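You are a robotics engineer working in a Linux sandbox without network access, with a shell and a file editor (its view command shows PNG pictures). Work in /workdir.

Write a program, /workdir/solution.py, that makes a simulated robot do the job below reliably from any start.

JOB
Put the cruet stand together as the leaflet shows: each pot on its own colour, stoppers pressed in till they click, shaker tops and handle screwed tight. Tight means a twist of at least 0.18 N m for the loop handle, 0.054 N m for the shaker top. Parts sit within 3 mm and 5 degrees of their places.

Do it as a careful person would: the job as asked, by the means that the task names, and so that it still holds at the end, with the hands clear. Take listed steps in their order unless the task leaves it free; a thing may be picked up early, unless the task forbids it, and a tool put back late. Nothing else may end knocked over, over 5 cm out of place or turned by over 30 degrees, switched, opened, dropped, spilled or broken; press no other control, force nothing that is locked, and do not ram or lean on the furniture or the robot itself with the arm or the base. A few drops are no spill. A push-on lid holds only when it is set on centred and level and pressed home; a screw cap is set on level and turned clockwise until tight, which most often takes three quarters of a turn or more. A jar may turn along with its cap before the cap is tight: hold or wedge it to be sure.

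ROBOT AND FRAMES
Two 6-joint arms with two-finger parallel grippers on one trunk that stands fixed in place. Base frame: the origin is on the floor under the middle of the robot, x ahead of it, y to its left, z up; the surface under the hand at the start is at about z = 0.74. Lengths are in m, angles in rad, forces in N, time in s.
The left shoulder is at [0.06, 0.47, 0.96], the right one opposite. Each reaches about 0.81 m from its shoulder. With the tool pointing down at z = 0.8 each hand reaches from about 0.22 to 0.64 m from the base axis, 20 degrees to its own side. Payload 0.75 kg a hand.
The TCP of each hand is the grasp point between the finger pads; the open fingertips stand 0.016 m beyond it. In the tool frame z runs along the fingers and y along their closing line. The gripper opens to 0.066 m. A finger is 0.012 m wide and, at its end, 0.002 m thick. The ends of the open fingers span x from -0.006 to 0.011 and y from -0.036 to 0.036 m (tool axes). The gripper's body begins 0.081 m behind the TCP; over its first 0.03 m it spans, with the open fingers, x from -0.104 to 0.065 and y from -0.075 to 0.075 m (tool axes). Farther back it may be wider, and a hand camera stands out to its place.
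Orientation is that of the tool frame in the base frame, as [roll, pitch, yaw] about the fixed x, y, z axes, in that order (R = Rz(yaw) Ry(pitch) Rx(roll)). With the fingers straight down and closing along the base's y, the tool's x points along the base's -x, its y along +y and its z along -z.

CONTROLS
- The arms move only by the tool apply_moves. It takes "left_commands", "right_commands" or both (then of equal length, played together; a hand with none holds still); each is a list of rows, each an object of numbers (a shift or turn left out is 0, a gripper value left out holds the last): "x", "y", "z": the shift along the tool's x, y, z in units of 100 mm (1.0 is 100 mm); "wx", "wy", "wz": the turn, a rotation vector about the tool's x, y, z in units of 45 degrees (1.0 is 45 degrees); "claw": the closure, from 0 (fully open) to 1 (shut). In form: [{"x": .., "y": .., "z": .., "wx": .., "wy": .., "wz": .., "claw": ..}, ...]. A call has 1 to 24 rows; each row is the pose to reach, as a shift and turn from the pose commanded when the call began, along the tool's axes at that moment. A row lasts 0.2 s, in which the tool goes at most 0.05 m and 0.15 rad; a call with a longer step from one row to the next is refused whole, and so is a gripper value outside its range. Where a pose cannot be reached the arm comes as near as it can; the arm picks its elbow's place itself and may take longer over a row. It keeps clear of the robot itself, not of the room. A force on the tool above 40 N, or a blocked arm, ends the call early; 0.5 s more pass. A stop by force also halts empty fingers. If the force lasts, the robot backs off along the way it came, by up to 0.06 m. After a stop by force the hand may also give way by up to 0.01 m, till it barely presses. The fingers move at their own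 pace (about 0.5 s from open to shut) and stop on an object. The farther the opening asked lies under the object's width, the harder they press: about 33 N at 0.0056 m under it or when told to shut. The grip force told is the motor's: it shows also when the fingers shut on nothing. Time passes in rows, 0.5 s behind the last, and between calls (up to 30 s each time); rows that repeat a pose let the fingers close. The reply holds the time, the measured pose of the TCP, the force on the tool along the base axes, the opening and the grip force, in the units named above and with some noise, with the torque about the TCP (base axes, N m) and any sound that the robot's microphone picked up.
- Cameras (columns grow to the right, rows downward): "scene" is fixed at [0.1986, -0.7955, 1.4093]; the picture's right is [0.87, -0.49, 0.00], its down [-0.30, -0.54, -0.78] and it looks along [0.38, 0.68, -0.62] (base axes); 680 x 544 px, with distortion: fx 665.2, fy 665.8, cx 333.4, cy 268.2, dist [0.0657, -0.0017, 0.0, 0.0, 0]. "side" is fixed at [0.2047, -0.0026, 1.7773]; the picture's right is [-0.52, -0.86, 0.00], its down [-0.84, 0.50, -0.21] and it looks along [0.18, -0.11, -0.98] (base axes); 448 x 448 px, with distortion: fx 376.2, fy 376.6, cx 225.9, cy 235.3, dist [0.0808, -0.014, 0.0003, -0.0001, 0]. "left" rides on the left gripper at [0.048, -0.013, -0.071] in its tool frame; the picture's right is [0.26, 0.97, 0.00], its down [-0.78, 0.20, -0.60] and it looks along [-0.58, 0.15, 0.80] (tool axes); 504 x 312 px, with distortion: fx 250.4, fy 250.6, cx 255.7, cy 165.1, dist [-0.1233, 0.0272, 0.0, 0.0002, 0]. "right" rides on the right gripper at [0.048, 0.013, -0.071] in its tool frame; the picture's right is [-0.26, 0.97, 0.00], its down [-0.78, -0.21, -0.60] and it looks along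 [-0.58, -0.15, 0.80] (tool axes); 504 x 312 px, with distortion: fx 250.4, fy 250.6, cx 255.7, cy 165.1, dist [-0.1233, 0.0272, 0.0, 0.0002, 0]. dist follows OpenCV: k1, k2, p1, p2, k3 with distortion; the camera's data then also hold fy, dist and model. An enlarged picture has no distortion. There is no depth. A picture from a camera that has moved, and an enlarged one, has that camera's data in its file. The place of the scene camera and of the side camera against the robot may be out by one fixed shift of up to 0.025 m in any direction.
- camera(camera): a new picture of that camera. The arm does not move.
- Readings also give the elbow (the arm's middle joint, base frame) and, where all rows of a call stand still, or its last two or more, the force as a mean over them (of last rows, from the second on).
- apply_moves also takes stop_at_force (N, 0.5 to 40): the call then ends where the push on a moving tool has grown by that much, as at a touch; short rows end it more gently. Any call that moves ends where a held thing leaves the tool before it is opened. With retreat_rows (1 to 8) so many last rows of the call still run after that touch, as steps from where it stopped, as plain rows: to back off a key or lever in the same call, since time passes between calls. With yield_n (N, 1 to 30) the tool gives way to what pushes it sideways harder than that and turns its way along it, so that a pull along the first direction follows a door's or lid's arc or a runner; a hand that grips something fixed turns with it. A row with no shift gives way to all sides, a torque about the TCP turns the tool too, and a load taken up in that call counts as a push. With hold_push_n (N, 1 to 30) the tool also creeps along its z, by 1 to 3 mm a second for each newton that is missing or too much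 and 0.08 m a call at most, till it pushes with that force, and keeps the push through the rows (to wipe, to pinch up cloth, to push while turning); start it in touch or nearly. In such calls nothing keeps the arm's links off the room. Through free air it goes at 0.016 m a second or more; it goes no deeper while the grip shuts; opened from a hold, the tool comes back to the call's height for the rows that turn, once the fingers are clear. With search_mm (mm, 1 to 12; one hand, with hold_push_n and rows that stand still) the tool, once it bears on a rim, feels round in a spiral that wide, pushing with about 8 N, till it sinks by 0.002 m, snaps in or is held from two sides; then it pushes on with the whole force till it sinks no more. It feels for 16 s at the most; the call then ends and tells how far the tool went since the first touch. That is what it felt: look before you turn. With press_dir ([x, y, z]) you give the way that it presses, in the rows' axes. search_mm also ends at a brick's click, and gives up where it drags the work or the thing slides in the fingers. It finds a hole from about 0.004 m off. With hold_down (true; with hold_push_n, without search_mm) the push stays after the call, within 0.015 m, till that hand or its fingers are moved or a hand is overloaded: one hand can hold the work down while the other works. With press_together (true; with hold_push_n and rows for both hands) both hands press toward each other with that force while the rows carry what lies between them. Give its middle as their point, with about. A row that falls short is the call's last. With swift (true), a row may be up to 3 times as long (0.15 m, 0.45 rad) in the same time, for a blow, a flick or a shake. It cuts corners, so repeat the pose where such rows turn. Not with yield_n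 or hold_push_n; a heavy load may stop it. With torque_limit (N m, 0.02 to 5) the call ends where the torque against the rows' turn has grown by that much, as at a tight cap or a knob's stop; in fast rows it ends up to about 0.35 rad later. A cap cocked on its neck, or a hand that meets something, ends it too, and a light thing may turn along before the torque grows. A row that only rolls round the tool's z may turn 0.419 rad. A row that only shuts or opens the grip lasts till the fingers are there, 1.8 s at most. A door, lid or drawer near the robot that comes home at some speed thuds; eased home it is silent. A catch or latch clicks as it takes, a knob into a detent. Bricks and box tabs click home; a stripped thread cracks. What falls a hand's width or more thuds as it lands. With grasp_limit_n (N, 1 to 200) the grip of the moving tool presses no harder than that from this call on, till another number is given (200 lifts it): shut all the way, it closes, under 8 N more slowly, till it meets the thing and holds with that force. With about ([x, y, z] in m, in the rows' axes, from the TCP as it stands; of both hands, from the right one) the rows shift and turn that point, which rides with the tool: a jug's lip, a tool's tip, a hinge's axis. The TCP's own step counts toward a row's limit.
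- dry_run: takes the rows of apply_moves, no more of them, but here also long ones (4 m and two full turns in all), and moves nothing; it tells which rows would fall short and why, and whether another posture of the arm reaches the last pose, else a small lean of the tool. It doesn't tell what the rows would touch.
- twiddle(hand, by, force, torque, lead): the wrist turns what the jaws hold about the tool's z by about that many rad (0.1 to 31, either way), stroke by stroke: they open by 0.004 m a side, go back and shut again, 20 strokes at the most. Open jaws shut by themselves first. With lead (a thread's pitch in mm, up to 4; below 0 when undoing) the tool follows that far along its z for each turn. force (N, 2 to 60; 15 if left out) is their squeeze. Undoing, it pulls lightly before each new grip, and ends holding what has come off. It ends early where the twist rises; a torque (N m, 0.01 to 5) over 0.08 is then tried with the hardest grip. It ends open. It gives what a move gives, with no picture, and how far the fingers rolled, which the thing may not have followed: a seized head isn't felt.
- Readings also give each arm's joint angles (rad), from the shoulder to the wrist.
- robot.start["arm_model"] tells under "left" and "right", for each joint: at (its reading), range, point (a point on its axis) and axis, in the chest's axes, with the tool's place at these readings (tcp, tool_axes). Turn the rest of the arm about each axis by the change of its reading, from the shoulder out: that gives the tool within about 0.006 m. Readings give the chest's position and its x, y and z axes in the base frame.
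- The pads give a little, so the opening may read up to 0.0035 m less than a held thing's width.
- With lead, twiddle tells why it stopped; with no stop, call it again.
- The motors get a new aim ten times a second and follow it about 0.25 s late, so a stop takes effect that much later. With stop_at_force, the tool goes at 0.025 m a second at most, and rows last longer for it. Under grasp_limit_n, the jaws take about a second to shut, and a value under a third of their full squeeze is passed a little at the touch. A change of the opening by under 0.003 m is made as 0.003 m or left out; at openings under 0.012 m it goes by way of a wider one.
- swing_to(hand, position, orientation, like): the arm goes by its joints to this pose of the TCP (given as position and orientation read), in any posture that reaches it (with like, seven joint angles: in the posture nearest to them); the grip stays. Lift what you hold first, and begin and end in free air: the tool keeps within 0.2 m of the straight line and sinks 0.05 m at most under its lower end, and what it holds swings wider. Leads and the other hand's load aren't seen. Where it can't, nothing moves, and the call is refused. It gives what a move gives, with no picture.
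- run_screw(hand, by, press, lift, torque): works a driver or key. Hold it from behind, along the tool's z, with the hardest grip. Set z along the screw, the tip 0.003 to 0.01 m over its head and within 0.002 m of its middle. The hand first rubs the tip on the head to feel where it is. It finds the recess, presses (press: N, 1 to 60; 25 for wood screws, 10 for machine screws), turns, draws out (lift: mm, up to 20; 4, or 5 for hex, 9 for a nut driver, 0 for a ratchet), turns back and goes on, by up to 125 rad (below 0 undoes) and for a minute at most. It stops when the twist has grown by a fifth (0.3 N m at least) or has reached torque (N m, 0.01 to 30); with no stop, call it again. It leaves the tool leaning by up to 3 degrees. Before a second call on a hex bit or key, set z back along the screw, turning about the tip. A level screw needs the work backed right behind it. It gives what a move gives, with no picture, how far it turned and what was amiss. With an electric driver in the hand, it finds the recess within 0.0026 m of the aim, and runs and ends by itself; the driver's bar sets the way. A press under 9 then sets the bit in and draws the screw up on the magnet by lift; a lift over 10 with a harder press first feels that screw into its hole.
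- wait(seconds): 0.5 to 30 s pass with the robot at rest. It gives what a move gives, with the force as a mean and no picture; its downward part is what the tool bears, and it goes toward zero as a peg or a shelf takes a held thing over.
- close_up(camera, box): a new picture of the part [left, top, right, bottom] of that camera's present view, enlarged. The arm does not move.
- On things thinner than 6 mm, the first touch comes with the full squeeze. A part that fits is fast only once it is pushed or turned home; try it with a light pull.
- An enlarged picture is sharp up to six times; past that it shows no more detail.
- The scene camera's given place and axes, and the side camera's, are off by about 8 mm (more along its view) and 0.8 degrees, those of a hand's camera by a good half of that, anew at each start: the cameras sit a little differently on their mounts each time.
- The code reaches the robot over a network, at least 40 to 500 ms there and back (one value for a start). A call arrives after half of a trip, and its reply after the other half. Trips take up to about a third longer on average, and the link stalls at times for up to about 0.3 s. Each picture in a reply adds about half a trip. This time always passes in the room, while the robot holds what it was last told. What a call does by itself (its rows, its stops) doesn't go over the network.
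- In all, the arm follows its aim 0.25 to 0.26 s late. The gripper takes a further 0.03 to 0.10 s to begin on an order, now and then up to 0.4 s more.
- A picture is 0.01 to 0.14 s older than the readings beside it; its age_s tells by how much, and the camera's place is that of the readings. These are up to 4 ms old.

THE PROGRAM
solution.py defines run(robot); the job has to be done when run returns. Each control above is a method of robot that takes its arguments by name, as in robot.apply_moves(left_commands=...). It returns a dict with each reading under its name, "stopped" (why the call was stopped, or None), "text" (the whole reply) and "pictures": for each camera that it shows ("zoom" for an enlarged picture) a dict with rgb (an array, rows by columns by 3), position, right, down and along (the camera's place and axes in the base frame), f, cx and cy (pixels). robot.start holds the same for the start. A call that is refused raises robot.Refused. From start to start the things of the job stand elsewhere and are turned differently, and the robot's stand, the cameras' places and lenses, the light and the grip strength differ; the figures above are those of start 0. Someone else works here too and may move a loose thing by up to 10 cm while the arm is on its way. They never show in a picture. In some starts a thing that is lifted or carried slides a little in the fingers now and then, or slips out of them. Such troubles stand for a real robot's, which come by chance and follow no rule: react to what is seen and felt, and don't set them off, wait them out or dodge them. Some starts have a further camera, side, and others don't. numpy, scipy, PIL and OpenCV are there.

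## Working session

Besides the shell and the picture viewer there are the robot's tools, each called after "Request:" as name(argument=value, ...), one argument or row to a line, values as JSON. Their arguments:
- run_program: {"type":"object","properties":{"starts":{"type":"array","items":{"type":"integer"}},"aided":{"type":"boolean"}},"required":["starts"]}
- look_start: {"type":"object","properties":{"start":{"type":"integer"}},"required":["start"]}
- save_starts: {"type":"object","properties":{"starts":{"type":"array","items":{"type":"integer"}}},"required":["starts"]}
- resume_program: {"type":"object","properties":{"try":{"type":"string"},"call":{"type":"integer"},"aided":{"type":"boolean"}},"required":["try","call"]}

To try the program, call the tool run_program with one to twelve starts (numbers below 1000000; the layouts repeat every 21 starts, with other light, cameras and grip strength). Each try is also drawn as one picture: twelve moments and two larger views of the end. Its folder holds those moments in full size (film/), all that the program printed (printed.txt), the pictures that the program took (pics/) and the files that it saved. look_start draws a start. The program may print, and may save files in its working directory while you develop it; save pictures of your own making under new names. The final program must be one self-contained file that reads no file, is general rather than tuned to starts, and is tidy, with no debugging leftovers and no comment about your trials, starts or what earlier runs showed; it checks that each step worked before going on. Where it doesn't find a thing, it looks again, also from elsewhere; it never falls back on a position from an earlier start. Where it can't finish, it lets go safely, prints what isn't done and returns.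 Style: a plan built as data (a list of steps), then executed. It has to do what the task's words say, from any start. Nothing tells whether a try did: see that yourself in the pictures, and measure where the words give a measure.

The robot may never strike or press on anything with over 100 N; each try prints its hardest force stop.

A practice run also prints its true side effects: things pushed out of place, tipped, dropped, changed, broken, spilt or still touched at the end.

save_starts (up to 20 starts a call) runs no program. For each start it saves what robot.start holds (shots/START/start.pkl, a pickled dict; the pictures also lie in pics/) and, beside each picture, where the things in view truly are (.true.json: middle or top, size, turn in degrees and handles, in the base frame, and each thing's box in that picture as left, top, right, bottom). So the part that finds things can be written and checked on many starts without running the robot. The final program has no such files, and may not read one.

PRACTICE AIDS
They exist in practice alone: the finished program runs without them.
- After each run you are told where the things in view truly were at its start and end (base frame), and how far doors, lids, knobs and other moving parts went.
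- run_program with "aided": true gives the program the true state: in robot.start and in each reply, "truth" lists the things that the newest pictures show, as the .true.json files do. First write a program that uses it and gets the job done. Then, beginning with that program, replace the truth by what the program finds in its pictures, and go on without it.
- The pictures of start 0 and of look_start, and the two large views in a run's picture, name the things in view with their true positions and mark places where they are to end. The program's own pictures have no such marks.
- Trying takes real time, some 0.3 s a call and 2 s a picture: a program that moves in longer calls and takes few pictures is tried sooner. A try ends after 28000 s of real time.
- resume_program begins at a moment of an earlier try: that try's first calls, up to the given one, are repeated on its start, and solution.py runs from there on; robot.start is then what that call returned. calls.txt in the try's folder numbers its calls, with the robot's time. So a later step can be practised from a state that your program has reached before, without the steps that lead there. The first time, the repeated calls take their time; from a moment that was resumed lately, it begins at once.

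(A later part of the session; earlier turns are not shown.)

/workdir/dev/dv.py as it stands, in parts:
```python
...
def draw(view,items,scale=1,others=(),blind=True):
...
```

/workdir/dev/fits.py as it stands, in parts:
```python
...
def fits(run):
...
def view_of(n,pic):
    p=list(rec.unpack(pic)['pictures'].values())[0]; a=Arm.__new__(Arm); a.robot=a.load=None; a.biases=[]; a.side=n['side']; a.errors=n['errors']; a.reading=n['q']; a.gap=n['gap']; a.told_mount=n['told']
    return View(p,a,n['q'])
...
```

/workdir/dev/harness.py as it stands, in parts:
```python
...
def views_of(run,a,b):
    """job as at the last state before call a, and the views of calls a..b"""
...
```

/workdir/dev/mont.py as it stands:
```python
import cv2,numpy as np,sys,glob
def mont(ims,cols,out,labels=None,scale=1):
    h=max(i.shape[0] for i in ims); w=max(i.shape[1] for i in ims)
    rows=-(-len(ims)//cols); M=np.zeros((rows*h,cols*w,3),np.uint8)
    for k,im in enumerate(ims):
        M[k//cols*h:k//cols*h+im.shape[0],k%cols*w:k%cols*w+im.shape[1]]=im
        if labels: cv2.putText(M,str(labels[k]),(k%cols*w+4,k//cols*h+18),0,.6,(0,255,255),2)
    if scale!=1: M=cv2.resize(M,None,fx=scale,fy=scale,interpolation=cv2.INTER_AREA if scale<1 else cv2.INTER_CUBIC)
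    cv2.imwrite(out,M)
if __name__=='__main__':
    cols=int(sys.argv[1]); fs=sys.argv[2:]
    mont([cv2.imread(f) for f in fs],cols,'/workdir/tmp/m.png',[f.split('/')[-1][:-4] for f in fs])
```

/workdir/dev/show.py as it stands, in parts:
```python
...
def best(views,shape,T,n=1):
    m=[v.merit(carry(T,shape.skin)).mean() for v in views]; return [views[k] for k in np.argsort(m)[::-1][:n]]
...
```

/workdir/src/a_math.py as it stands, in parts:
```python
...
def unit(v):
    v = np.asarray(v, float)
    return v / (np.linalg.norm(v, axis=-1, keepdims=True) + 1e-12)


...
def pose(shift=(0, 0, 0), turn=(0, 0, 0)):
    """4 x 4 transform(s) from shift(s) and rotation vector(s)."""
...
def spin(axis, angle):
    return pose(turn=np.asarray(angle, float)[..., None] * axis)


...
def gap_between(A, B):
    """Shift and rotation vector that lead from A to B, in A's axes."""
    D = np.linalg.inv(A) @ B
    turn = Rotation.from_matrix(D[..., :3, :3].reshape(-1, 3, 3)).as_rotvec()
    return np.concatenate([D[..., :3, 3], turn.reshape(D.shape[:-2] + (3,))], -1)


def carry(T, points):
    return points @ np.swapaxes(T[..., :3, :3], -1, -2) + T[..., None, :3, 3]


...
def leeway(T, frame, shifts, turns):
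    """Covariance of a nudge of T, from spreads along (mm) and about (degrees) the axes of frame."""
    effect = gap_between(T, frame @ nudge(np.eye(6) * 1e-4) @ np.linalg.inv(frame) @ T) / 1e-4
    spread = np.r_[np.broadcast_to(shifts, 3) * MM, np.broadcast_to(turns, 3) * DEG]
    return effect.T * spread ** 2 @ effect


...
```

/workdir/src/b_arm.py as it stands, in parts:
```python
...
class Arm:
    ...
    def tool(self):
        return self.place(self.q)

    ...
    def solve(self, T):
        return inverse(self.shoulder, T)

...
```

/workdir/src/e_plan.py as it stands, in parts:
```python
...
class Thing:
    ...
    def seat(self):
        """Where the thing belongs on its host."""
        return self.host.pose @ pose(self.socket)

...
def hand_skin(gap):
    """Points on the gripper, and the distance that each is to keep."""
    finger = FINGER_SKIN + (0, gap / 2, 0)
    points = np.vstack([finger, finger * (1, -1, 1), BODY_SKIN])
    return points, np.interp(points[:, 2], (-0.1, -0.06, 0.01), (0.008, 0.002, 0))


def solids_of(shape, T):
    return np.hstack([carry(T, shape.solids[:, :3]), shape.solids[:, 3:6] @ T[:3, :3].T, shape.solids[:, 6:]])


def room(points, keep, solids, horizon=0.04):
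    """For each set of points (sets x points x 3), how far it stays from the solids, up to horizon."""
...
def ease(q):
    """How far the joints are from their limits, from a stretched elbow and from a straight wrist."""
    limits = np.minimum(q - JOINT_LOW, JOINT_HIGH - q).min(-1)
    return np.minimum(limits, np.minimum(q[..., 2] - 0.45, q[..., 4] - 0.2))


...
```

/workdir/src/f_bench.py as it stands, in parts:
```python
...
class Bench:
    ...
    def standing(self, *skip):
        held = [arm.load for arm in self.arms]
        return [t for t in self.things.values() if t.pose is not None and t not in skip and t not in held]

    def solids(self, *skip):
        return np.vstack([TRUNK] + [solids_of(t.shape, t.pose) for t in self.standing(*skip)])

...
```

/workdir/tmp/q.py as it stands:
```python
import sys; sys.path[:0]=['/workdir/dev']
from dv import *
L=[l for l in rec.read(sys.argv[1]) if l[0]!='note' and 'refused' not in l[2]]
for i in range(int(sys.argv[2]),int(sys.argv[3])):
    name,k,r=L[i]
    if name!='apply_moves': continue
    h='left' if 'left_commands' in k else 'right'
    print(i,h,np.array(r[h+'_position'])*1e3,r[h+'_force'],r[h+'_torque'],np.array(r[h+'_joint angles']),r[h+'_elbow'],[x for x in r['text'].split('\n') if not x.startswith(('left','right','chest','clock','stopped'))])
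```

View /workdir/tmp/m.png

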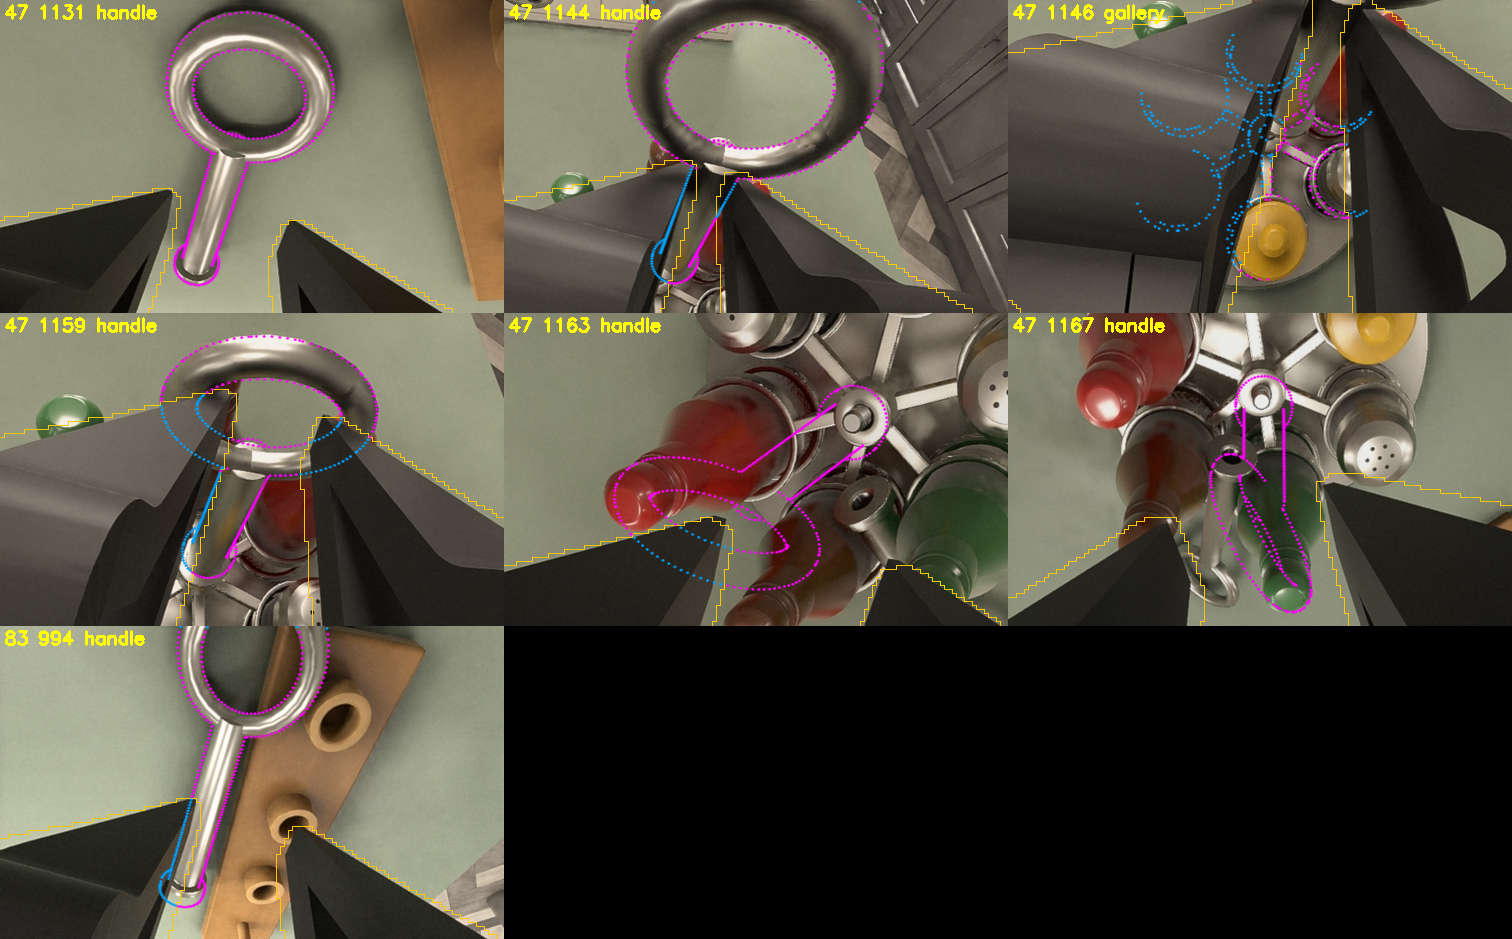

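```bash
cd /workdir && OMP_NUM_THREADS=1 python3 tmp/q.py 027_start47 1146 1164 | cut -c1-170; for s in 48 66 53; do sed -n '/== fit handle/,/== screw handle/p' runs/027_start$s/log.txt | cut -c1-170; done;  for s in 43 49 62; do sed -n '/== fit handle/,/== screw handle/p' runs/026_start$s/log.txt | cut -c1-170 | grep "take\|at \|down\|sits"; done
```

```text
1147 left [374.9 -38.5 907. ] [-0.3, -1.2, 1.4] [0.03, -0.01, 0.05] [ 1.27  0.67  0.    1.43 -1.29  0.89 -1.25] [0.1289, 0.2471, 1.1581] []
1148 left [372.3 -38.4 903.9] [2.1, -5.0, -2.9] [0.06, 0.04, 0.04] [ 1.27  0.67  0.    1.43 -1.28  0.89 -1.27] [0.1289, 0.2471, 1.1581] []
1149 left [371.2 -37.2 896.4] [-0.2, 1.9, 0.7] [0.03, 0.03, -0.05] [ 1.27  0.68  0.    1.44 -1.29  0.89 -1.24] [0.129, 0.2451, 1.155] []
1150 left [370.7 -37.6 895.7] [-0.4, 1.6, -0.2] [0.03, 0.01, 0.03] [ 1.27  0.68  0.    1.44 -1.3   0.89 -1.24] [0.129, 0.2439, 1.1549] []
1151 left [371.6 -38.4 897.1] [0.0, 0.5, 0.1] [0.02, 0.02, 0.03] [ 1.27  0.68  0.    1.44 -1.31  0.89 -1.23] [0.129, 0.2439, 1.1549] []
1152 left [372.2 -39.3 890.9] [-1.3, 1.6, 1.6] [0.26, 0.03, 0.08] [ 1.28  0.7   0.    1.44 -1.33  0.89 -1.21] [0.13, 0.242, 1.1511] []
1153 left [372.4 -37.9 888.6] [2.8, -4.5, -2.6] [0.15, -0.05, 0.07] [ 1.27  0.7   0.    1.45 -1.34  0.88 -1.19] [0.1301, 0.2419, 1.152] []
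1154 left [372.6 -38.  888.5] [-1.9, 0.0, 0.8] [0.19, 0.03, 0.15] [ 1.27  0.7   0.    1.45 -1.34  0.88 -1.19] [0.1301, 0.2419, 1.152] []
1155 left [372.9 -38.7 889. ] [-0.4, -0.1, -1.5] [-0.04, 0.04, -0.04] [ 1.27  0.7   0.    1.45 -1.34  0.87 -1.19] [0.1301, 0.2419, 1.152] []
1156 left [371.5 -37.9 895.3] [0.9, -3.2, -6.8] [-0.01, 0.05, 0.02] [ 1.27  0.68  0.    1.45 -1.32  0.88 -1.22] [0.1289, 0.245, 1.1552] []
1157 left [368.2 -39.3 927.8] [-3.1, 3.2, -3.6] [0.0, -0.03, 0.03] [ 1.28  0.63  0.    1.44 -1.28  0.9  -1.28] [0.1239, 0.2551, 1.168] []
1160 left [371.4  11.  984.6] [0.6, 0.1, -2.2] [-0.04, -0.08, -0.02] [ 1.01  0.53  0.    1.08 -0.1   1.27  0.31] [0.1681, 0.2981, 1.189] []
1161 left [ 355.9   -0.1 1023. ] [-1.7, 0.1, -1.5] [0.04, -0.09, -0.02] [0.92 0.53 0.   0.97 0.25 1.38 0.87] [0.1818, 0.3091, 1.1888] []
[961 1410] == fit handle
[961 1410] plan handle direct 3.3 pick 0.1 put 0.0
[967 1426]     far 0.69 after 0.69
[967 1426] measure handle sup 0.69 share 0.82  [ 0.94  0.96 -1.8 ] [0.56 1.71 3.88]
[969 1428] review rest 0.80/0.6
[973 1433] take handle left miss [1.06 0.46 0.62] gap 11.6 of 29 at [ 1.74 -0.52 11.53] tilt 60 q [-15.  57.  62. -13.  95. 148.] [ 3.7 -0.9 -0.1]
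[977 1441] in_hand handle sup 0.77 share 0.65 [-1.58  0.53 -0.14] [0.49 1.04 0.32]
[977 1441]     bias left [-0.12 -0.36]
[979 1443]     far 0.72 after 0.72
[979 1443] measure gallery sup 0.72 share 0.12  [0.17 0.94 0.  ] [-0.01  0.02 -0.58]
[982 1447] probe [0. 0. 0.] from [-0.17 -0.01  1.96]
[984 1449]     push 3 [-0.59  1.11  0.28] [-0.9  0.3  4.1]
[984 1449]   at [-1.17  1.38 -5.81] [-0.9  0.3  4.1]
[985 1450]   down [-0.63  0.95  0.15] [-8.5  7.2  4.4]
[991 1456] measure handle sup 0.74 share 0.77  [-0.38  0.36 -0.27] [0.14 0.4  1.14]
[991 1456] sits handle [-0.9   0.39 -0.27] 0.4
[991 1456] == screw handle
[1074 1500] == fit handle
[1074 1500] plan handle direct 4.9 pick 0.0 put 0.0
[1079 1514] measure handle sup 0.73 share 0.80  [-0.68 -0.15 -0.68] [ 0.19 -0.12  0.24]
[1081 1516] review
[1085 1520] take handle left miss [-0.31 -1.11 -1.37] gap 11.8 of 29 at [ 1.65  0.77 13.49] tilt 90 q [ -15.   30.  111.  -12.   46. -154.] [2.7 0.9 6. ]
[1090 1529] in_hand handle sup 0.79 share 0.51 [ 0.31 -2.78 -0.32] [-0.28 -1.41 -0.11]
[1090 1529]     bias left [0.01 1.71]
[1092 1531]     far 0.69 after 0.69
[1092 1531] measure gallery sup 0.69 share 0.18  [ 0.43  1.68 -0.49] [ 0.14 -0.05  0.06]
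[1096 1536] probe [0. 0. 0.] from [0.46 0.46 3.51]
[1098 1538]     push 3 [-0.3  -1.41  4.59] [ 1.9 -2.8  4. ]
[1098 1538]   at [ 0.35 -1.23 -1.28] [ 1.9 -2.8  4. ]
[1104 1544] probe [2.2 0.  0. ] from [1.67 0.82 2.48]
[1106 1546]     push 3 [ 0.33 -0.71  4.7 ] [ 2.4 -2.3  3.7]
[1106 1546]   at [ 2.25 -0.18 -1.28] [ 2.4 -2.3  3.7]
[1110 1550] probe [-1.1   1.91  0.  ] from [-1.87  1.92  3.66]
[1112 1552]     push 3 [-0.02 -0.63  4.71] [ 2.8 -1.5  3.6]
[1112 1552]   at [-1.99  0.59 -1.22] [ 2.8 -1.5  3.6]
[1119 1559] probe [-1.1  -1.91  0.  ] from [-1.   -2.51 -0.61]
[1120 1560]   at [-0.76 -2.32 -8.35] [-2.6  8.3  1. ]
[1121 1561]   down [-0.56 -1.03 -2.74] [ 1.2 -2.  -4.2]
[1127 1567] measure handle sup 0.73 share 0.72  [-0.24 -2.03 -2.59] [0.45 0.64 2.01]
[1127 1567] sits handle [ 0.06 -1.1  -2.58] 0.8
[1135 1590] inspect handle 0.62  [ 1.17 -0.96 -1.88] [0.53 0.08 3.32]
[1135 1590] sits handle [ 1.17 -0.96 -1.88] 0.5
[1135 1590] == screw handle
[1194 1662] == fit handle
[1194 1662] plan handle direct 1.7 pick 0.2 put 0.0
[1199 1674]     far 0.70 after 0.70
[1199 1674] measure handle sup 0.70 share 0.69  [-0.05  1.51 -0.33] [-0.17  0.15  0.72]
[1201 1676] review
[1204 1680] take handle left miss [-0.72 -0.49 -0.38] gap 11.4 of 29 at [ 0.63 -0.12  9.19] tilt 70 q [ -4.  27. 120. -18.  50. 132.] [2.6 2.4 8.2]
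[1209 1690] in_hand handle sup 0.82 share 0.55 [ 0.8  -0.86 -0.45] [ 0.45 -0.25  1.39]
[1209 1690]     bias left [0.1  0.74]
[1211 1692]     far 0.66 after 0.66
[1211 1692] measure gallery sup 0.66 share 0.16  [-0.13  0.42 -0.25] [0.02 0.07 0.81]
[1215 1697] probe [0. 0. 0.] from [0.47 0.02 4.63]
[1216 1698]   at [-1.12 -1.53 -5.85] [-4.7  0.6  2.8]
[1217 1699]   down [-1.07 -1.46  0.13] [-4.8  0.7  2.1]
[1223 1704] measure handle sup 0.75 share 0.66  [-0.52 -2.28 -0.18] [ 0.09 -1.2  -1.18]
[1223 1704] sits handle [-0.49 -3.77 -0.16] 1.2
[1223 1704] == screw handle
[996 1368] take handle right miss [ 0.57 -0.14 -0.28] gap 11.5 of 25 at [ 2.16 -0.35 11.93] tilt 60 q [ 59.  56.  64.  26.  34. -58.] [-4.2 -6.3  1.6]
[1011 1386]   at [-0.51 -0.79 -4.35] [1.8 1.7 0.4]
[1012 1387]   down [ 0.38 -0.58 -0.73] [-4.5 -5.   1.5]
[1018 1393] sits handle [-0.09 -0.57 -0.05] 0.4
[1005 1288] take handle left miss [-1.17  0.47 -1.16] gap 11.8 of 29 at [ 1.26 -1.48 10.01] tilt 70 q [-27.  55.  66. -24.  77. 125.] [2.7 0.3 5.2]
[1017 1305]   at [ 1.3   0.31 -3.49] [-1.3  2.4  7.7]
[1020 1308]   down [0.92 0.4  2.44] [ 0.2  2.  12.8]
[1026 1314] sits handle [0.67 0.77 1.62] 0.2
[1007 1362] take handle left miss [0.25 0.39 0.3 ] gap 12.8 of 31 at [ 1.18  0.42 15.85] tilt 80 q [ -39.   42.   85.    5.   66. -129.] [ 0.3 -0.8  4.9]
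[1029 1390] take handle left miss [ 0.08  1.01 -1.77] gap 11.8 of 29 at [ 1.92  1.42 14.03] tilt 80 q [-56.  46.  78.  15.  48. -65.] [-1.7  2.   2.4]
[1040 1408]   at [ 1.53  1.07 -4.67] [ 3.5 -5.3  1.6]
[1041 1409]   down [2.28 0.78 1.29] [-2.6  5.6  3.1]
[1047 1414] sits handle [ 4.04 -0.8   0.47] 1.4
```

```bash
cd /workdir && cat > tmp/t8.py <<'E'
import sys; sys.path[:0]=['/workdir/src','/workdir/dev']
from harness import *
import fits as F, dv, time, mt
from mont import mont
ims=[];lab=[]
for run,a,b in [('027_start47',1159,1159),('027_start47',1144,1144)]:
  for n,p in F.fits(run):
    if a<=n['pic']<=b:
        v=F.view_of(n,p); sh=SHAPES['handle']; oth=[(SHAPES[k],T) for k,T in n['others']]
        P=n['prior']; best=[]
        for ax in np.arange(-12,13,4):
            for ay in np.arange(-12,13,4):
              for yaw in (-10,0,10):
                T=P@pose(turn=(ax*DEG,ay*DEG,0))@spin(EZ,yaw*DEG)
                d=leeway(T,T,(1,1,2),(4,4,8))
                f=Fit(v,sh,T,d,oth,reach=3*MM); f=Fit(v,sh,f.pose,d,oth,T,MM); best.append((f.support,f.share,f.pose))
        best.sort(key=lambda e:-e[0])
        for s,sh_,T in best[:4]: print(n['pic'],'%.2f %.2f'%(s,sh_),(T-P)[:3,3]*1e3,T[:3,2]/DEG,gap_between(P,T)[3:]/DEG)
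        ims+= [dv.draw(v,[(sh,best[0][2])],1.6,oth),dv.draw(v,[(sh,P)],1.6,oth)]; lab+=['best','prior']
mont(ims,2,'tmp/m.png',lab)
E
OMP_NUM_THREADS=1 python3 tmp/t8.py
```

```text
1159 0.53 0.48 [ 1.38 -1.23  0.36] [-12.01   6.14  55.68] [ -3.95 -13.04   6.09]
1159 0.51 0.51 [ 1.29 -1.24  0.65] [-11.28   5.67  55.89] [ -3.7  -12.19   6.97]
1159 0.44 0.47 [ 1.13 -0.98  0.91] [-4.63  1.21 57.1 ] [-0.16 -4.79  0.88]
1159 0.43 0.47 [-0.35 -0.42 -0.01] [-7.7   3.73 56.65] [-2.67 -8.18 11.  ]
1144 0.82 0.67 [0.58 0.38 0.83] [ 0.51 -0.53 57.29] [ 0.22 -0.09 -0.35]
1144 0.82 0.67 [0.59 0.36 0.83] [ 0.51 -0.52 57.29] [ 0.21 -0.1  -0.38]
1144 0.82 0.67 [0.56 0.39 0.83] [ 0.52 -0.54 57.29] [ 0.23 -0.08 -0.32]
1144 0.39 0.63 [ 0.24 -0.06  2.14] [ 2.76 -0.65 57.23] [ 0.1   2.14 16.34]
```

View /workdir/tmp/m.png

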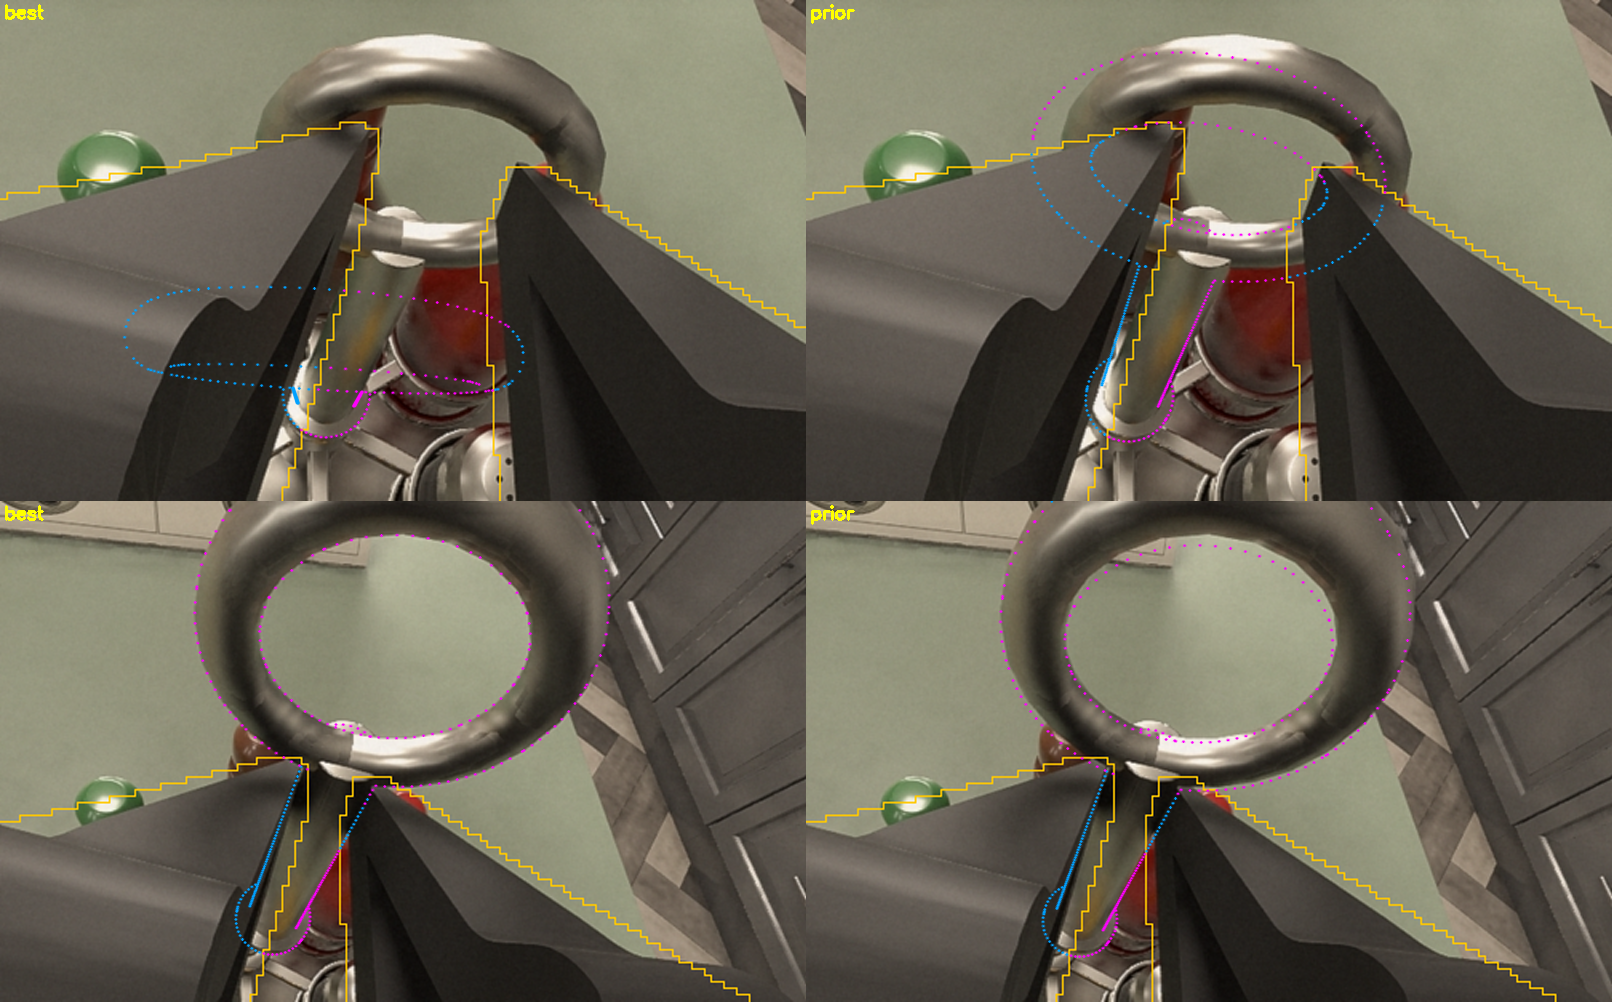

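```bash
cd /workdir && cat > tmp/t9.py <<'E'
import sys; sys.path[:0]=['/workdir/src','/workdir/dev']
from harness import *
j,v=views_of('027_start47',1155,1155)
arm=j.arms[0]; t=j.things['handle']; tool=arm.tool; print(tool,arm.q/DEG,arm.gap,t.seat[:3,3])
ways = np.array([length * unit(steep * EZ - tool[:3, 2]) for steep, length in ((0, 0.06), (0, 0.042), (0.5, 0.06), (0.5, 0.042), (0, 0.025), (2, 0.06), (9, 0.03))])
tools = pose(ways[:, None] * np.array([0.4, 0.7, 1])[:, None]) @ tool
skin, keep = hand_skin(arm.gap)
print(room(carry(tools, skin), keep, j.solids(t))*1e3, ease(arm.solve(tools[:, 2])), arm.solve(tools[:, 2])/DEG)
for o in j.standing(t): print(o.name, room(carry(tool[None],skin),keep,solids_of(o.shape,o.pose))*1e3,end='; ')
E
OMP_NUM_THREADS=1 python3 tmp/t9.py
```

```text
[[ 0.47 -0.24  0.85  0.37]
 [-0.11 -0.97 -0.21 -0.04]
 [ 0.88  0.01 -0.48  0.89]
 [ 0.    0.    0.    1.  ]] [-73.2   40.11  83.01  78.11  50.41  68.73] 0.021 [ 0.38 -0.04  0.81]
[[ -9.73 -25.48 -41.21]
 [ -3.43 -14.46 -25.48]
 [ -4.69 -16.66 -28.63]
 [  0.1   -8.28 -16.66]
 [  2.52  -4.04 -10.61]
 [  3.29  -2.7   -8.68]
 [ 10.17   9.34   8.51]] [0.62 0.61 0.65 0.62 0.57 0.65 0.58] [[-78.78  33.06  89.83  75.71  55.02  67.68]
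 [-77.05  35.08  88.05  76.57  53.55  67.83]
 [-77.39  32.37  87.54  74.19  54.65  71.57]
 [-76.1   34.6   86.43  75.42  53.28  70.6 ]
 [-75.46  37.06  86.16  77.28  52.23  68.09]
 [-75.26  32.86  84.09  72.77  53.69  75.73]
 [-73.48  36.81  82.63  75.11  51.49  73.26]]
base [32.]; collar [32.]; gallery [32.]; oil cruet [32.]; vinegar cruet [32.]; sauce cruet [32.]; oil stopper [31.91]; vinegar stopper [32.]; sauce stopper [32.]; salt shaker [32.]; pepper shaker [32.]; first top [32.]; second top [32.]; crock [32.]; liner [32.]; lid [32.]; rest [32.]; 
```

```bash
cd /workdir && grep -h "STOPPED\|HEARD" runs/02[467]_*/log.txt | grep -v snap | cut -c1-150; for s in 47 83; do echo == $s; grep -B4 -A3 "TROUBLE Lost" runs/027_start$s/log.txt | cut -c1-170 | grep -v "bias\|far \|review"| head -36; done
```

```text
[414 612]     STOPPED left stopped in row 1 (right hand): the held thing left the tool; the commanded pose is now the measured one [ 0.3  0.1 -0.2]
[225 393]     STOPPED left stopped in row 4 (left hand): the held thing left the tool; the commanded pose is now the measured one [-0.2  0.2 -1.4]
[757 1058]     STOPPED right stopped in row 2 (right hand): the held thing left the tool; the commanded pose is now the measured one [-0.7 -0.9 -0.3]
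[1003 1331]     STOPPED left stopped in row 1 (left hand): the held thing left the tool; the commanded pose is now the measured one [-0.3  0.4 -2.3]
== 47
[450 696] measure gallery sup 0.00 share 0.00  [0. 0. 0.] [0. 0. 0.]
[450 696] peephole [0. 0. 0.] 0.00 from 0.00
[452 698] measure oil cruet sup 0.00 share 0.00  [0. 0. 0.] [0. 0. 0.]
[452 698] TROUBLE Lost('the oil cruet is not where it was expected')
[457 706] in_hand oil stopper sup 0.72 share 0.86 [ 0.08  0.01 -0.44] [ 0.18 -1.06 -0.4 ]
[465 714] measure oil stopper sup 0.73 share 1.00  [-0.66 -6.48 -1.5 ] [-1.22  0.58  0.1 ]
--
[505 786] measure gallery sup 0.00 share 0.00  [0. 0. 0.] [ 0.  0. -0.]
[505 786] peephole [0. 0. 0.] 0.00 from 0.00
[507 787] measure oil cruet sup 0.00 share 0.00  [0. 0. 0.] [0. 0. 0.]
[507 787] TROUBLE Lost('the oil cruet is not where it was expected')
[512 796] in_hand oil stopper sup 0.74 share 0.87 [ 0.03 -0.09 -0.73] [ 0.37 -0.79 -0.08]
--
[1004 1460] == fit crock
[1004 1460] plan crock direct 1.2 pick 0.1 put 0.4
[1010 1476] measure crock sup 0.04 share 1.00  [-0.15  7.23  0.02] [ 0.02  0.01 -0.01]
[1010 1476] TROUBLE Lost('the crock is not where it was expected')
[1014 1480] search 0 missing ['crock'] doubtful []
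[1024 1495]   found crock 0.59 [ 570.33 -300.15  765.81] 0
[1024 1495] search 1 missing [] doubtful []
--
[1159 1663] measure handle sup 0.62 share 0.60  [ 4.05 -4.2  -0.31] [ 0.65 -0.51  3.22]
[1159 1663] sits handle [ 4.83 -3.55 -0.3 ] 0.8
[1167 1685] inspect handle 0.20  [-0.7  -0.35  5.41] [0.49 0.06 4.14]
[1167 1685] TROUBLE Lost('the handle is not where it was expected')
[1171 1693] search 0 missing ['handle'] doubtful []
[1183 1719] search 1 missing ['handle'] doubtful []
[1195 1750] search 2 missing ['handle'] doubtful []
== 83
[747 1048] measure second top sup 0.69 share 1.00  [0.19 0.08 0.78] [ 0.04  0.06 -0.15]
[755 1055] take second top right miss [-0.98 -0.89 -0.45] gap 34.3 of 52 at [ 2.01 -1.36  9.21] tilt 10 q [29. 56. 58. -2. 56. 10.] [-4.3 -2.6  1.1]
[757 1058]     STOPPED right stopped in row 2 (right hand): the held thing left the tool; the commanded pose is now the measured one [-0.7 -0.9 -0.3]
[757 1058] TROUBLE Lost('the second top is not where it was expected')
[761 1061] search 0 missing ['second top'] doubtful []
[771 1071]   found second top 0.43 [ 582.24 -186.58  750.02] 0
[771 1071] search 1 missing [] doubtful []
--
[994 1323] measure handle sup 0.58 share 0.62  [ 4.62 -4.4  -1.23] [ 1.    1.95 -1.41]
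[1001 1330] take handle left miss [-0.41 -0.75  0.24] gap 11.6 of 29 at [ 1.75 -0.86 11.33] tilt 80 q [ -42.   48.   75.    5.   74. -130.] [-0.2 -0.1  2.8]
[1002 1331] TROUBLE Lost('the handle is not where it was expected')
[1003 1331]     STOPPED left stopped in row 1 (left hand): the held thing left the tool; the commanded pose is now the measured one [-0.3  0.4 -2.3]
[1006 1334] search 0 missing ['handle'] doubtful []
[1017 1352]   found handle 0.38 [411.84 191.02 755.49] 92
```

```bash
cd /workdir && sed -n '/== fit sauce cruet/,/== fit oil stopper/p' runs/027_start53/log.txt | cut -c1-170 | grep -v "bias\|far \|review"| head -70
```

```text
[294 444] == fit sauce cruet
[294 444] plan sauce cruet direct inf pick 1.9 put 0.0
[294 444]   staged 7.8 [0.36 0.01 0.74]
[301 464] measure sauce cruet sup 0.78 share 0.76  [-3.1   0.56  0.47] [-0.02  0.16 -0.22]
[308 471] take sauce cruet right miss [ 0.74 -0.58 -0.5 ] gap 20.9 of 38 at [-0.27 -0.24  9.15] tilt 60 q [  38.   68.   36.  -30.   18. -146.] [-0.9 -0.6  0.1]
[313 484] in_hand sauce cruet sup 0.77 share 0.53 [-0.12  1.59  1.6 ] [-0.4  -0.24 -0.37]
[321 493] measure sauce cruet sup 0.85 share 0.78  [-0.12  0.61  0.79] [ 0.25  0.28 -3.38]
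[321 493] plan sauce cruet direct 0.2 pick 0.1 put 0.0
[326 505] measure sauce cruet sup 0.83 share 1.00  [1.53 0.28 0.29] [-0.11  0.4  -0.13]
[334 513] take sauce cruet left miss [-0.11  0.84  0.47] gap 22.2 of 38 at [2.72 0.45 9.38] tilt 10 q [-57.  39.  73.   1.  58.  -2.] [-2.8  5.1  0.7]
[338 519] in_hand sauce cruet sup 0.82 share 0.85 [ 0.6  -0.82 -0.6 ] [-0.05  0.42  0.24]
[340 520] measure gallery sup 0.68 share 0.48  [ 0.89 -0.63  0.08] [-0.03 -0.05  0.14]
[342 523] probe [0. 0. 0.] from [-0.05 -0.19  3.88]
[343 525]   at [ 0.85 -1.37 -8.86] [ 0.6 -0.6  1. ]
[346 528]   down [ 0.45 -1.08  0.75] [-0.8  1.5  4.8]
[352 534] measure sauce cruet sup 0.76 share 0.83  [ 0.45 -0.14  0.53] [-0.1   0.34 -1.33]
[352 534] sits sauce cruet [ 0.57 -0.45  0.53] 0.4
[352 534] == fit oil stopper
```

```bash
cd /workdir && sed -n '/== fit oil stopper/,/== fit salt/p' runs/027_start53/log.txt | cut -c1-150 | grep -v "bias\|far \|review\|  press"| head -90
```

```text
[352 534] == fit oil stopper
[352 534] plan oil stopper direct 2.4 pick 0.1 put 0.1
[356 541] measure oil stopper sup 0.76 share 1.00  [-0.51 -0.35 -0.66] [-0.26 -0.88 -0.1 ]
[361 546] take oil stopper left miss [ 0.14 -0.73  0.2 ] gap 18.3 of 36 at [1.08 0.25 8.81] tilt 80 q [-41.  33. 105. -15.  46. 121.] [-0.8  2.8  7.2]
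[365 554] in_hand oil stopper sup 0.86 share 0.62 [0.09 0.08 0.28] [ 0.6   0.01 -0.07]
[367 555] measure gallery sup 0.63 share 0.04  [-13.6   -8.21  -1.01] [-0.   -0.01 14.88]
[367 555] peephole [10.   17.32  0.  ] 0.75 from 0.62
[370 558] measure oil cruet sup 0.79 share 0.68  [-1.19  0.26  0.52] [-0.    0.17  0.01]
[376 564] probe [0. 0. 0.] from [-0.27 -0.14  0.83]
[377 566]   at [-0.44 -0.85 -8.39] [-2.   2.6  2.3]
[378 566]   down [0.28 0.01 1.3 ] [-1.9  1.2  3.6]
[384 572] measure oil stopper sup 0.79 share 0.80  [ 0.37 -0.31  1.26] [-0.16 -0.01 -1.25]
[384 572] sits oil stopper [ 0.38 -0.35  1.26] 0.2
[384 572] == click oil stopper
[391 588]     HEARD snap
[393 590] == fit vinegar stopper
[393 590] plan vinegar stopper direct 1.5 pick 0.1 put 0.1
[397 596] measure vinegar stopper sup 0.79 share 1.00  [-0.99 -0.09 -1.26] [-2.39  0.92  0.15]
[404 604] take vinegar stopper left miss [-0.86  0.4  -1.39] gap 18.3 of 32 at [2.36 1.35 9.68] tilt 60 q [ -14.   32.  115.   60.   34. -119.] [-3.6 
[409 615] in_hand vinegar stopper sup 0.85 share 0.68 [ 0.76  0.09 -0.04] [-0.14 -0.4   0.53]
[411 616] measure gallery sup 0.78 share 0.15  [ 2.75  0.01 -0.61] [-0.13 -0.21  0.71]
[411 616] peephole [10.   17.32  0.  ] 0.75 from 0.50
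[414 619] measure vinegar cruet sup 0.77 share 0.64  [-4.4   0.33  0.38] [-0.19  0.58  0.12]
[421 627] probe [0. 0. 0.] from [-0.21 -0.19 -2.77]
[422 628]   at [-0.06 -0.37 -6.92] [ 0.1 -1.3  0.6]
[423 629]   down [ 1.12 -0.72  1.99] [ 0.4 -0.3  4.5]
[429 634] measure vinegar stopper sup 0.89 share 0.87  [ 0.18 -0.35  1.96] [-0.35 -0.11 -0.48]
[429 634] sits vinegar stopper [ 0.24 -0.44  1.96] 0.4
[429 634] == click vinegar stopper
[438 649]     HEARD snap
[440 651] == fit sauce stopper
[440 651] plan sauce stopper direct 5.4 pick 0.1 put 0.1
[444 656] measure sauce stopper sup 0.80 share 1.00  [-0.78  1.34 -0.54] [ 0.81 -1.1   0.4 ]
[451 664] take sauce stopper left miss [0.52 0.02 0.75] gap 18.3 of 36 at [1.03 1.43 8.09] tilt 80 q [-49.  55.  61.   4.  75.  13.] [ 1.3 -2.4  4.2]
[456 673] in_hand sauce stopper sup 0.77 share 0.78 [-0.47 -0.27 -0.44] [0.18 0.76 0.01]
[458 674] measure gallery sup 0.00 share 0.00  [0. 0. 0.] [ 0.  0. -0.]
[458 674] peephole [0. 0. 0.] 0.00 from 0.00
[460 676] measure sauce cruet sup 0.00 share 0.00  [0. 0. 0.] [ 0.  0. -0.]
[460 676] TROUBLE Lost('the sauce cruet is not where it was expected')
[465 685] in_hand sauce stopper sup 0.83 share 0.80 [ 0.24  0.07 -0.45] [-0.05 -0.05 -0.05]
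[473 693] measure sauce stopper sup 0.78 share 1.00  [ 4.91  1.56 -0.11] [ 1.92 -0.67 -0.25]
[485 709] base 0.14 0.11 0.09 0.06 0.06 0.05 0.04 0.04
[485 709] find_base 0.6364631823396353 [0.52 0.24 0.74] -113.28342004451095
[491 720] inspect sauce cruet 0.68  [ 0.93 -0.36  0.15] [-0.08  0.39 -0.08]
[491 720] plan sauce stopper direct 5.6 pick 0.1 put 0.1
[495 728] measure sauce stopper sup 0.75 share 1.00  [-0.38 -0.07 -0.58] [-0.4  -0.    0.03]
[500 733] take sauce stopper left miss [ 0.65 -0.48  0.71] gap 18.7 of 36 at [0.82 3.44 8.06] tilt 80 q [-49.  55.  60.   4.  75.  15.] [-0.6  0.3  6.
[504 741] in_hand sauce stopper sup 0.76 share 0.82 [ 1.19  0.93 -0.52] [ 1.92  1.03 -0.22]
[506 743] measure gallery sup 0.00 share 0.00  [0. 0. 0.] [ 0.  0. -0.]
[506 743] peephole [0. 0. 0.] 0.00 from 0.00
[508 745] measure sauce cruet sup 0.00 share 0.00  [0. 0. 0.] [ 0.  0. -0.]
[508 745] TROUBLE Lost('the sauce cruet is not where it was expected')
[514 755] in_hand sauce stopper sup 0.83 share 0.82 [ 0.21 -0.04 -0.29] [ 0.39 -0.52 -0.32]
[522 764] measure sauce stopper sup 0.77 share 1.00  [-0.06 -1.08 -0.56] [-1.48  0.64 -0.1 ]
[534 779] base 0.12 0.1 0.06 0.05 0.05 0.04 0.04 0.04
[534 779] find_base 0.6274953822591474 [0.52 0.24 0.74] -112.23332954487441
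[540 789] inspect sauce cruet 0.72  [-0.03 -1.    0.58] [ 0.02  0.33 -3.45]
[540 789] plan sauce stopper direct 7.1 pick 0.1 put 0.1
[540 789]   staged 7.1 False
[545 807] measure sauce stopper sup 0.85 share 1.00  [-0.27 -0.36 -1.07] [-0.94 -0.1  -0.07]
[547 808]   grasp closed
[547 808] plan sauce stopper direct 8.8 pick 0.1 put 0.1
[547 808]   staged 8.8 False
[552 824] measure sauce stopper sup 0.80 share 1.00  [ 0.17  0.4  -0.79] [ 0.63 -1.37 -0.11]
[561 833] take sauce stopper left miss [1.29 0.47 0.41] gap 18.3 of 32 at [1.05 2.65 8.32] tilt 80 q [-49.  56.  59.   4.  76.  13.] [-1.   0.3  4.2]
[566 843] in_hand sauce stopper sup 0.77 share 0.78 [-0.07  0.36 -0.39] [0.5  0.41 0.05]
[568 844] measure gallery sup 0.00 share 0.00  [0. 0. 0.] [0. 0. 0.]
[568 844] peephole [0. 0. 0.] 0.00 from 0.00
[570 846] measure sauce cruet sup 0.00 share 0.00  [0. 0. 0.] [ 0.  0. -0.]
[570 846] TROUBLE Lost('the sauce cruet is not where it was expected')
[576 856] in_hand sauce stopper sup 0.86 share 0.79 [-0.06  0.09  0.04] [0.12 0.05 0.62]
[584 865] measure sauce stopper sup 0.79 share 1.00  [ 6.85  2.82 -0.52] [ 1.13 -2.29  0.06]
[596 880] base 0.12 0.11 0.05 0.04 0.04 0.04 0.04 0.03
[596 880] find_base 0.6203166509392962 [0.52 0.24 0.74] -111.43365334493875
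[602 892] inspect sauce cruet 0.73  [-0.05  0.71  0.65] [0.01 0.3  7.47]
[602 892] plan sauce stopper direct 8.9 pick 0.2 put 0.1
[602 892]   staged 8.9 False
[607 907] measure sauce stopper sup 0.81 share 1.00  [ 0.08 -0.76 -0.97] [-0.73  0.15  0.03]
[609 908]   grasp closed
[609 908] plan sauce stopper direct 9.5 pick 0.2 put 0.1
[609 908]   staged 9.5 False
[614 924] measure sauce stopper sup 0.80 share 1.00  [-0.41  0.55 -0.59] [-0.07 -1.42 -0.2 ]
[619 929] take sauce stopper left miss [-0.56 -0.35 -0.2 ] gap 18.7 of 36 at [ 1.38 -0.81 12.05] tilt 80 q [-51.  54.  62.  14.  73.   9.] [ 0.8 -3.4 
[624 938] in_hand sauce stopper sup 0.80 share 0.81 [-0.48  0.1  -0.54] [-0.78  0.95 -0.07]
[626 940] measure gallery sup 0.00 share 0.00  [0. 0. 0.] [0. 0. 0.]
[626 940] peephole [0. 0. 0.] 0.00 from 0.00
[628 941] measure sauce cruet sup 0.00 share 0.00  [0. 0. 0.] [ 0.  0. -0.]
[628 941] TROUBLE Lost('the sauce cruet is not where it was expected')
[633 951] in_hand sauce stopper sup 0.85 share 0.78 [ 0.22 -0.03 -0.39] [ 0.07 -0.02  0.2 ]
[641 959] measure sauce stopper sup 0.79 share 1.00  [ 0.02 -0.34 -0.85] [ 0.82  2.03 -0.35]
```

```bash
cd /workdir && OMP_NUM_THREADS=1 python3 dev/fits.py 027_start53 450:462 027_start47 446:452 027_start48 stopper
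```

```text
(no output)
```

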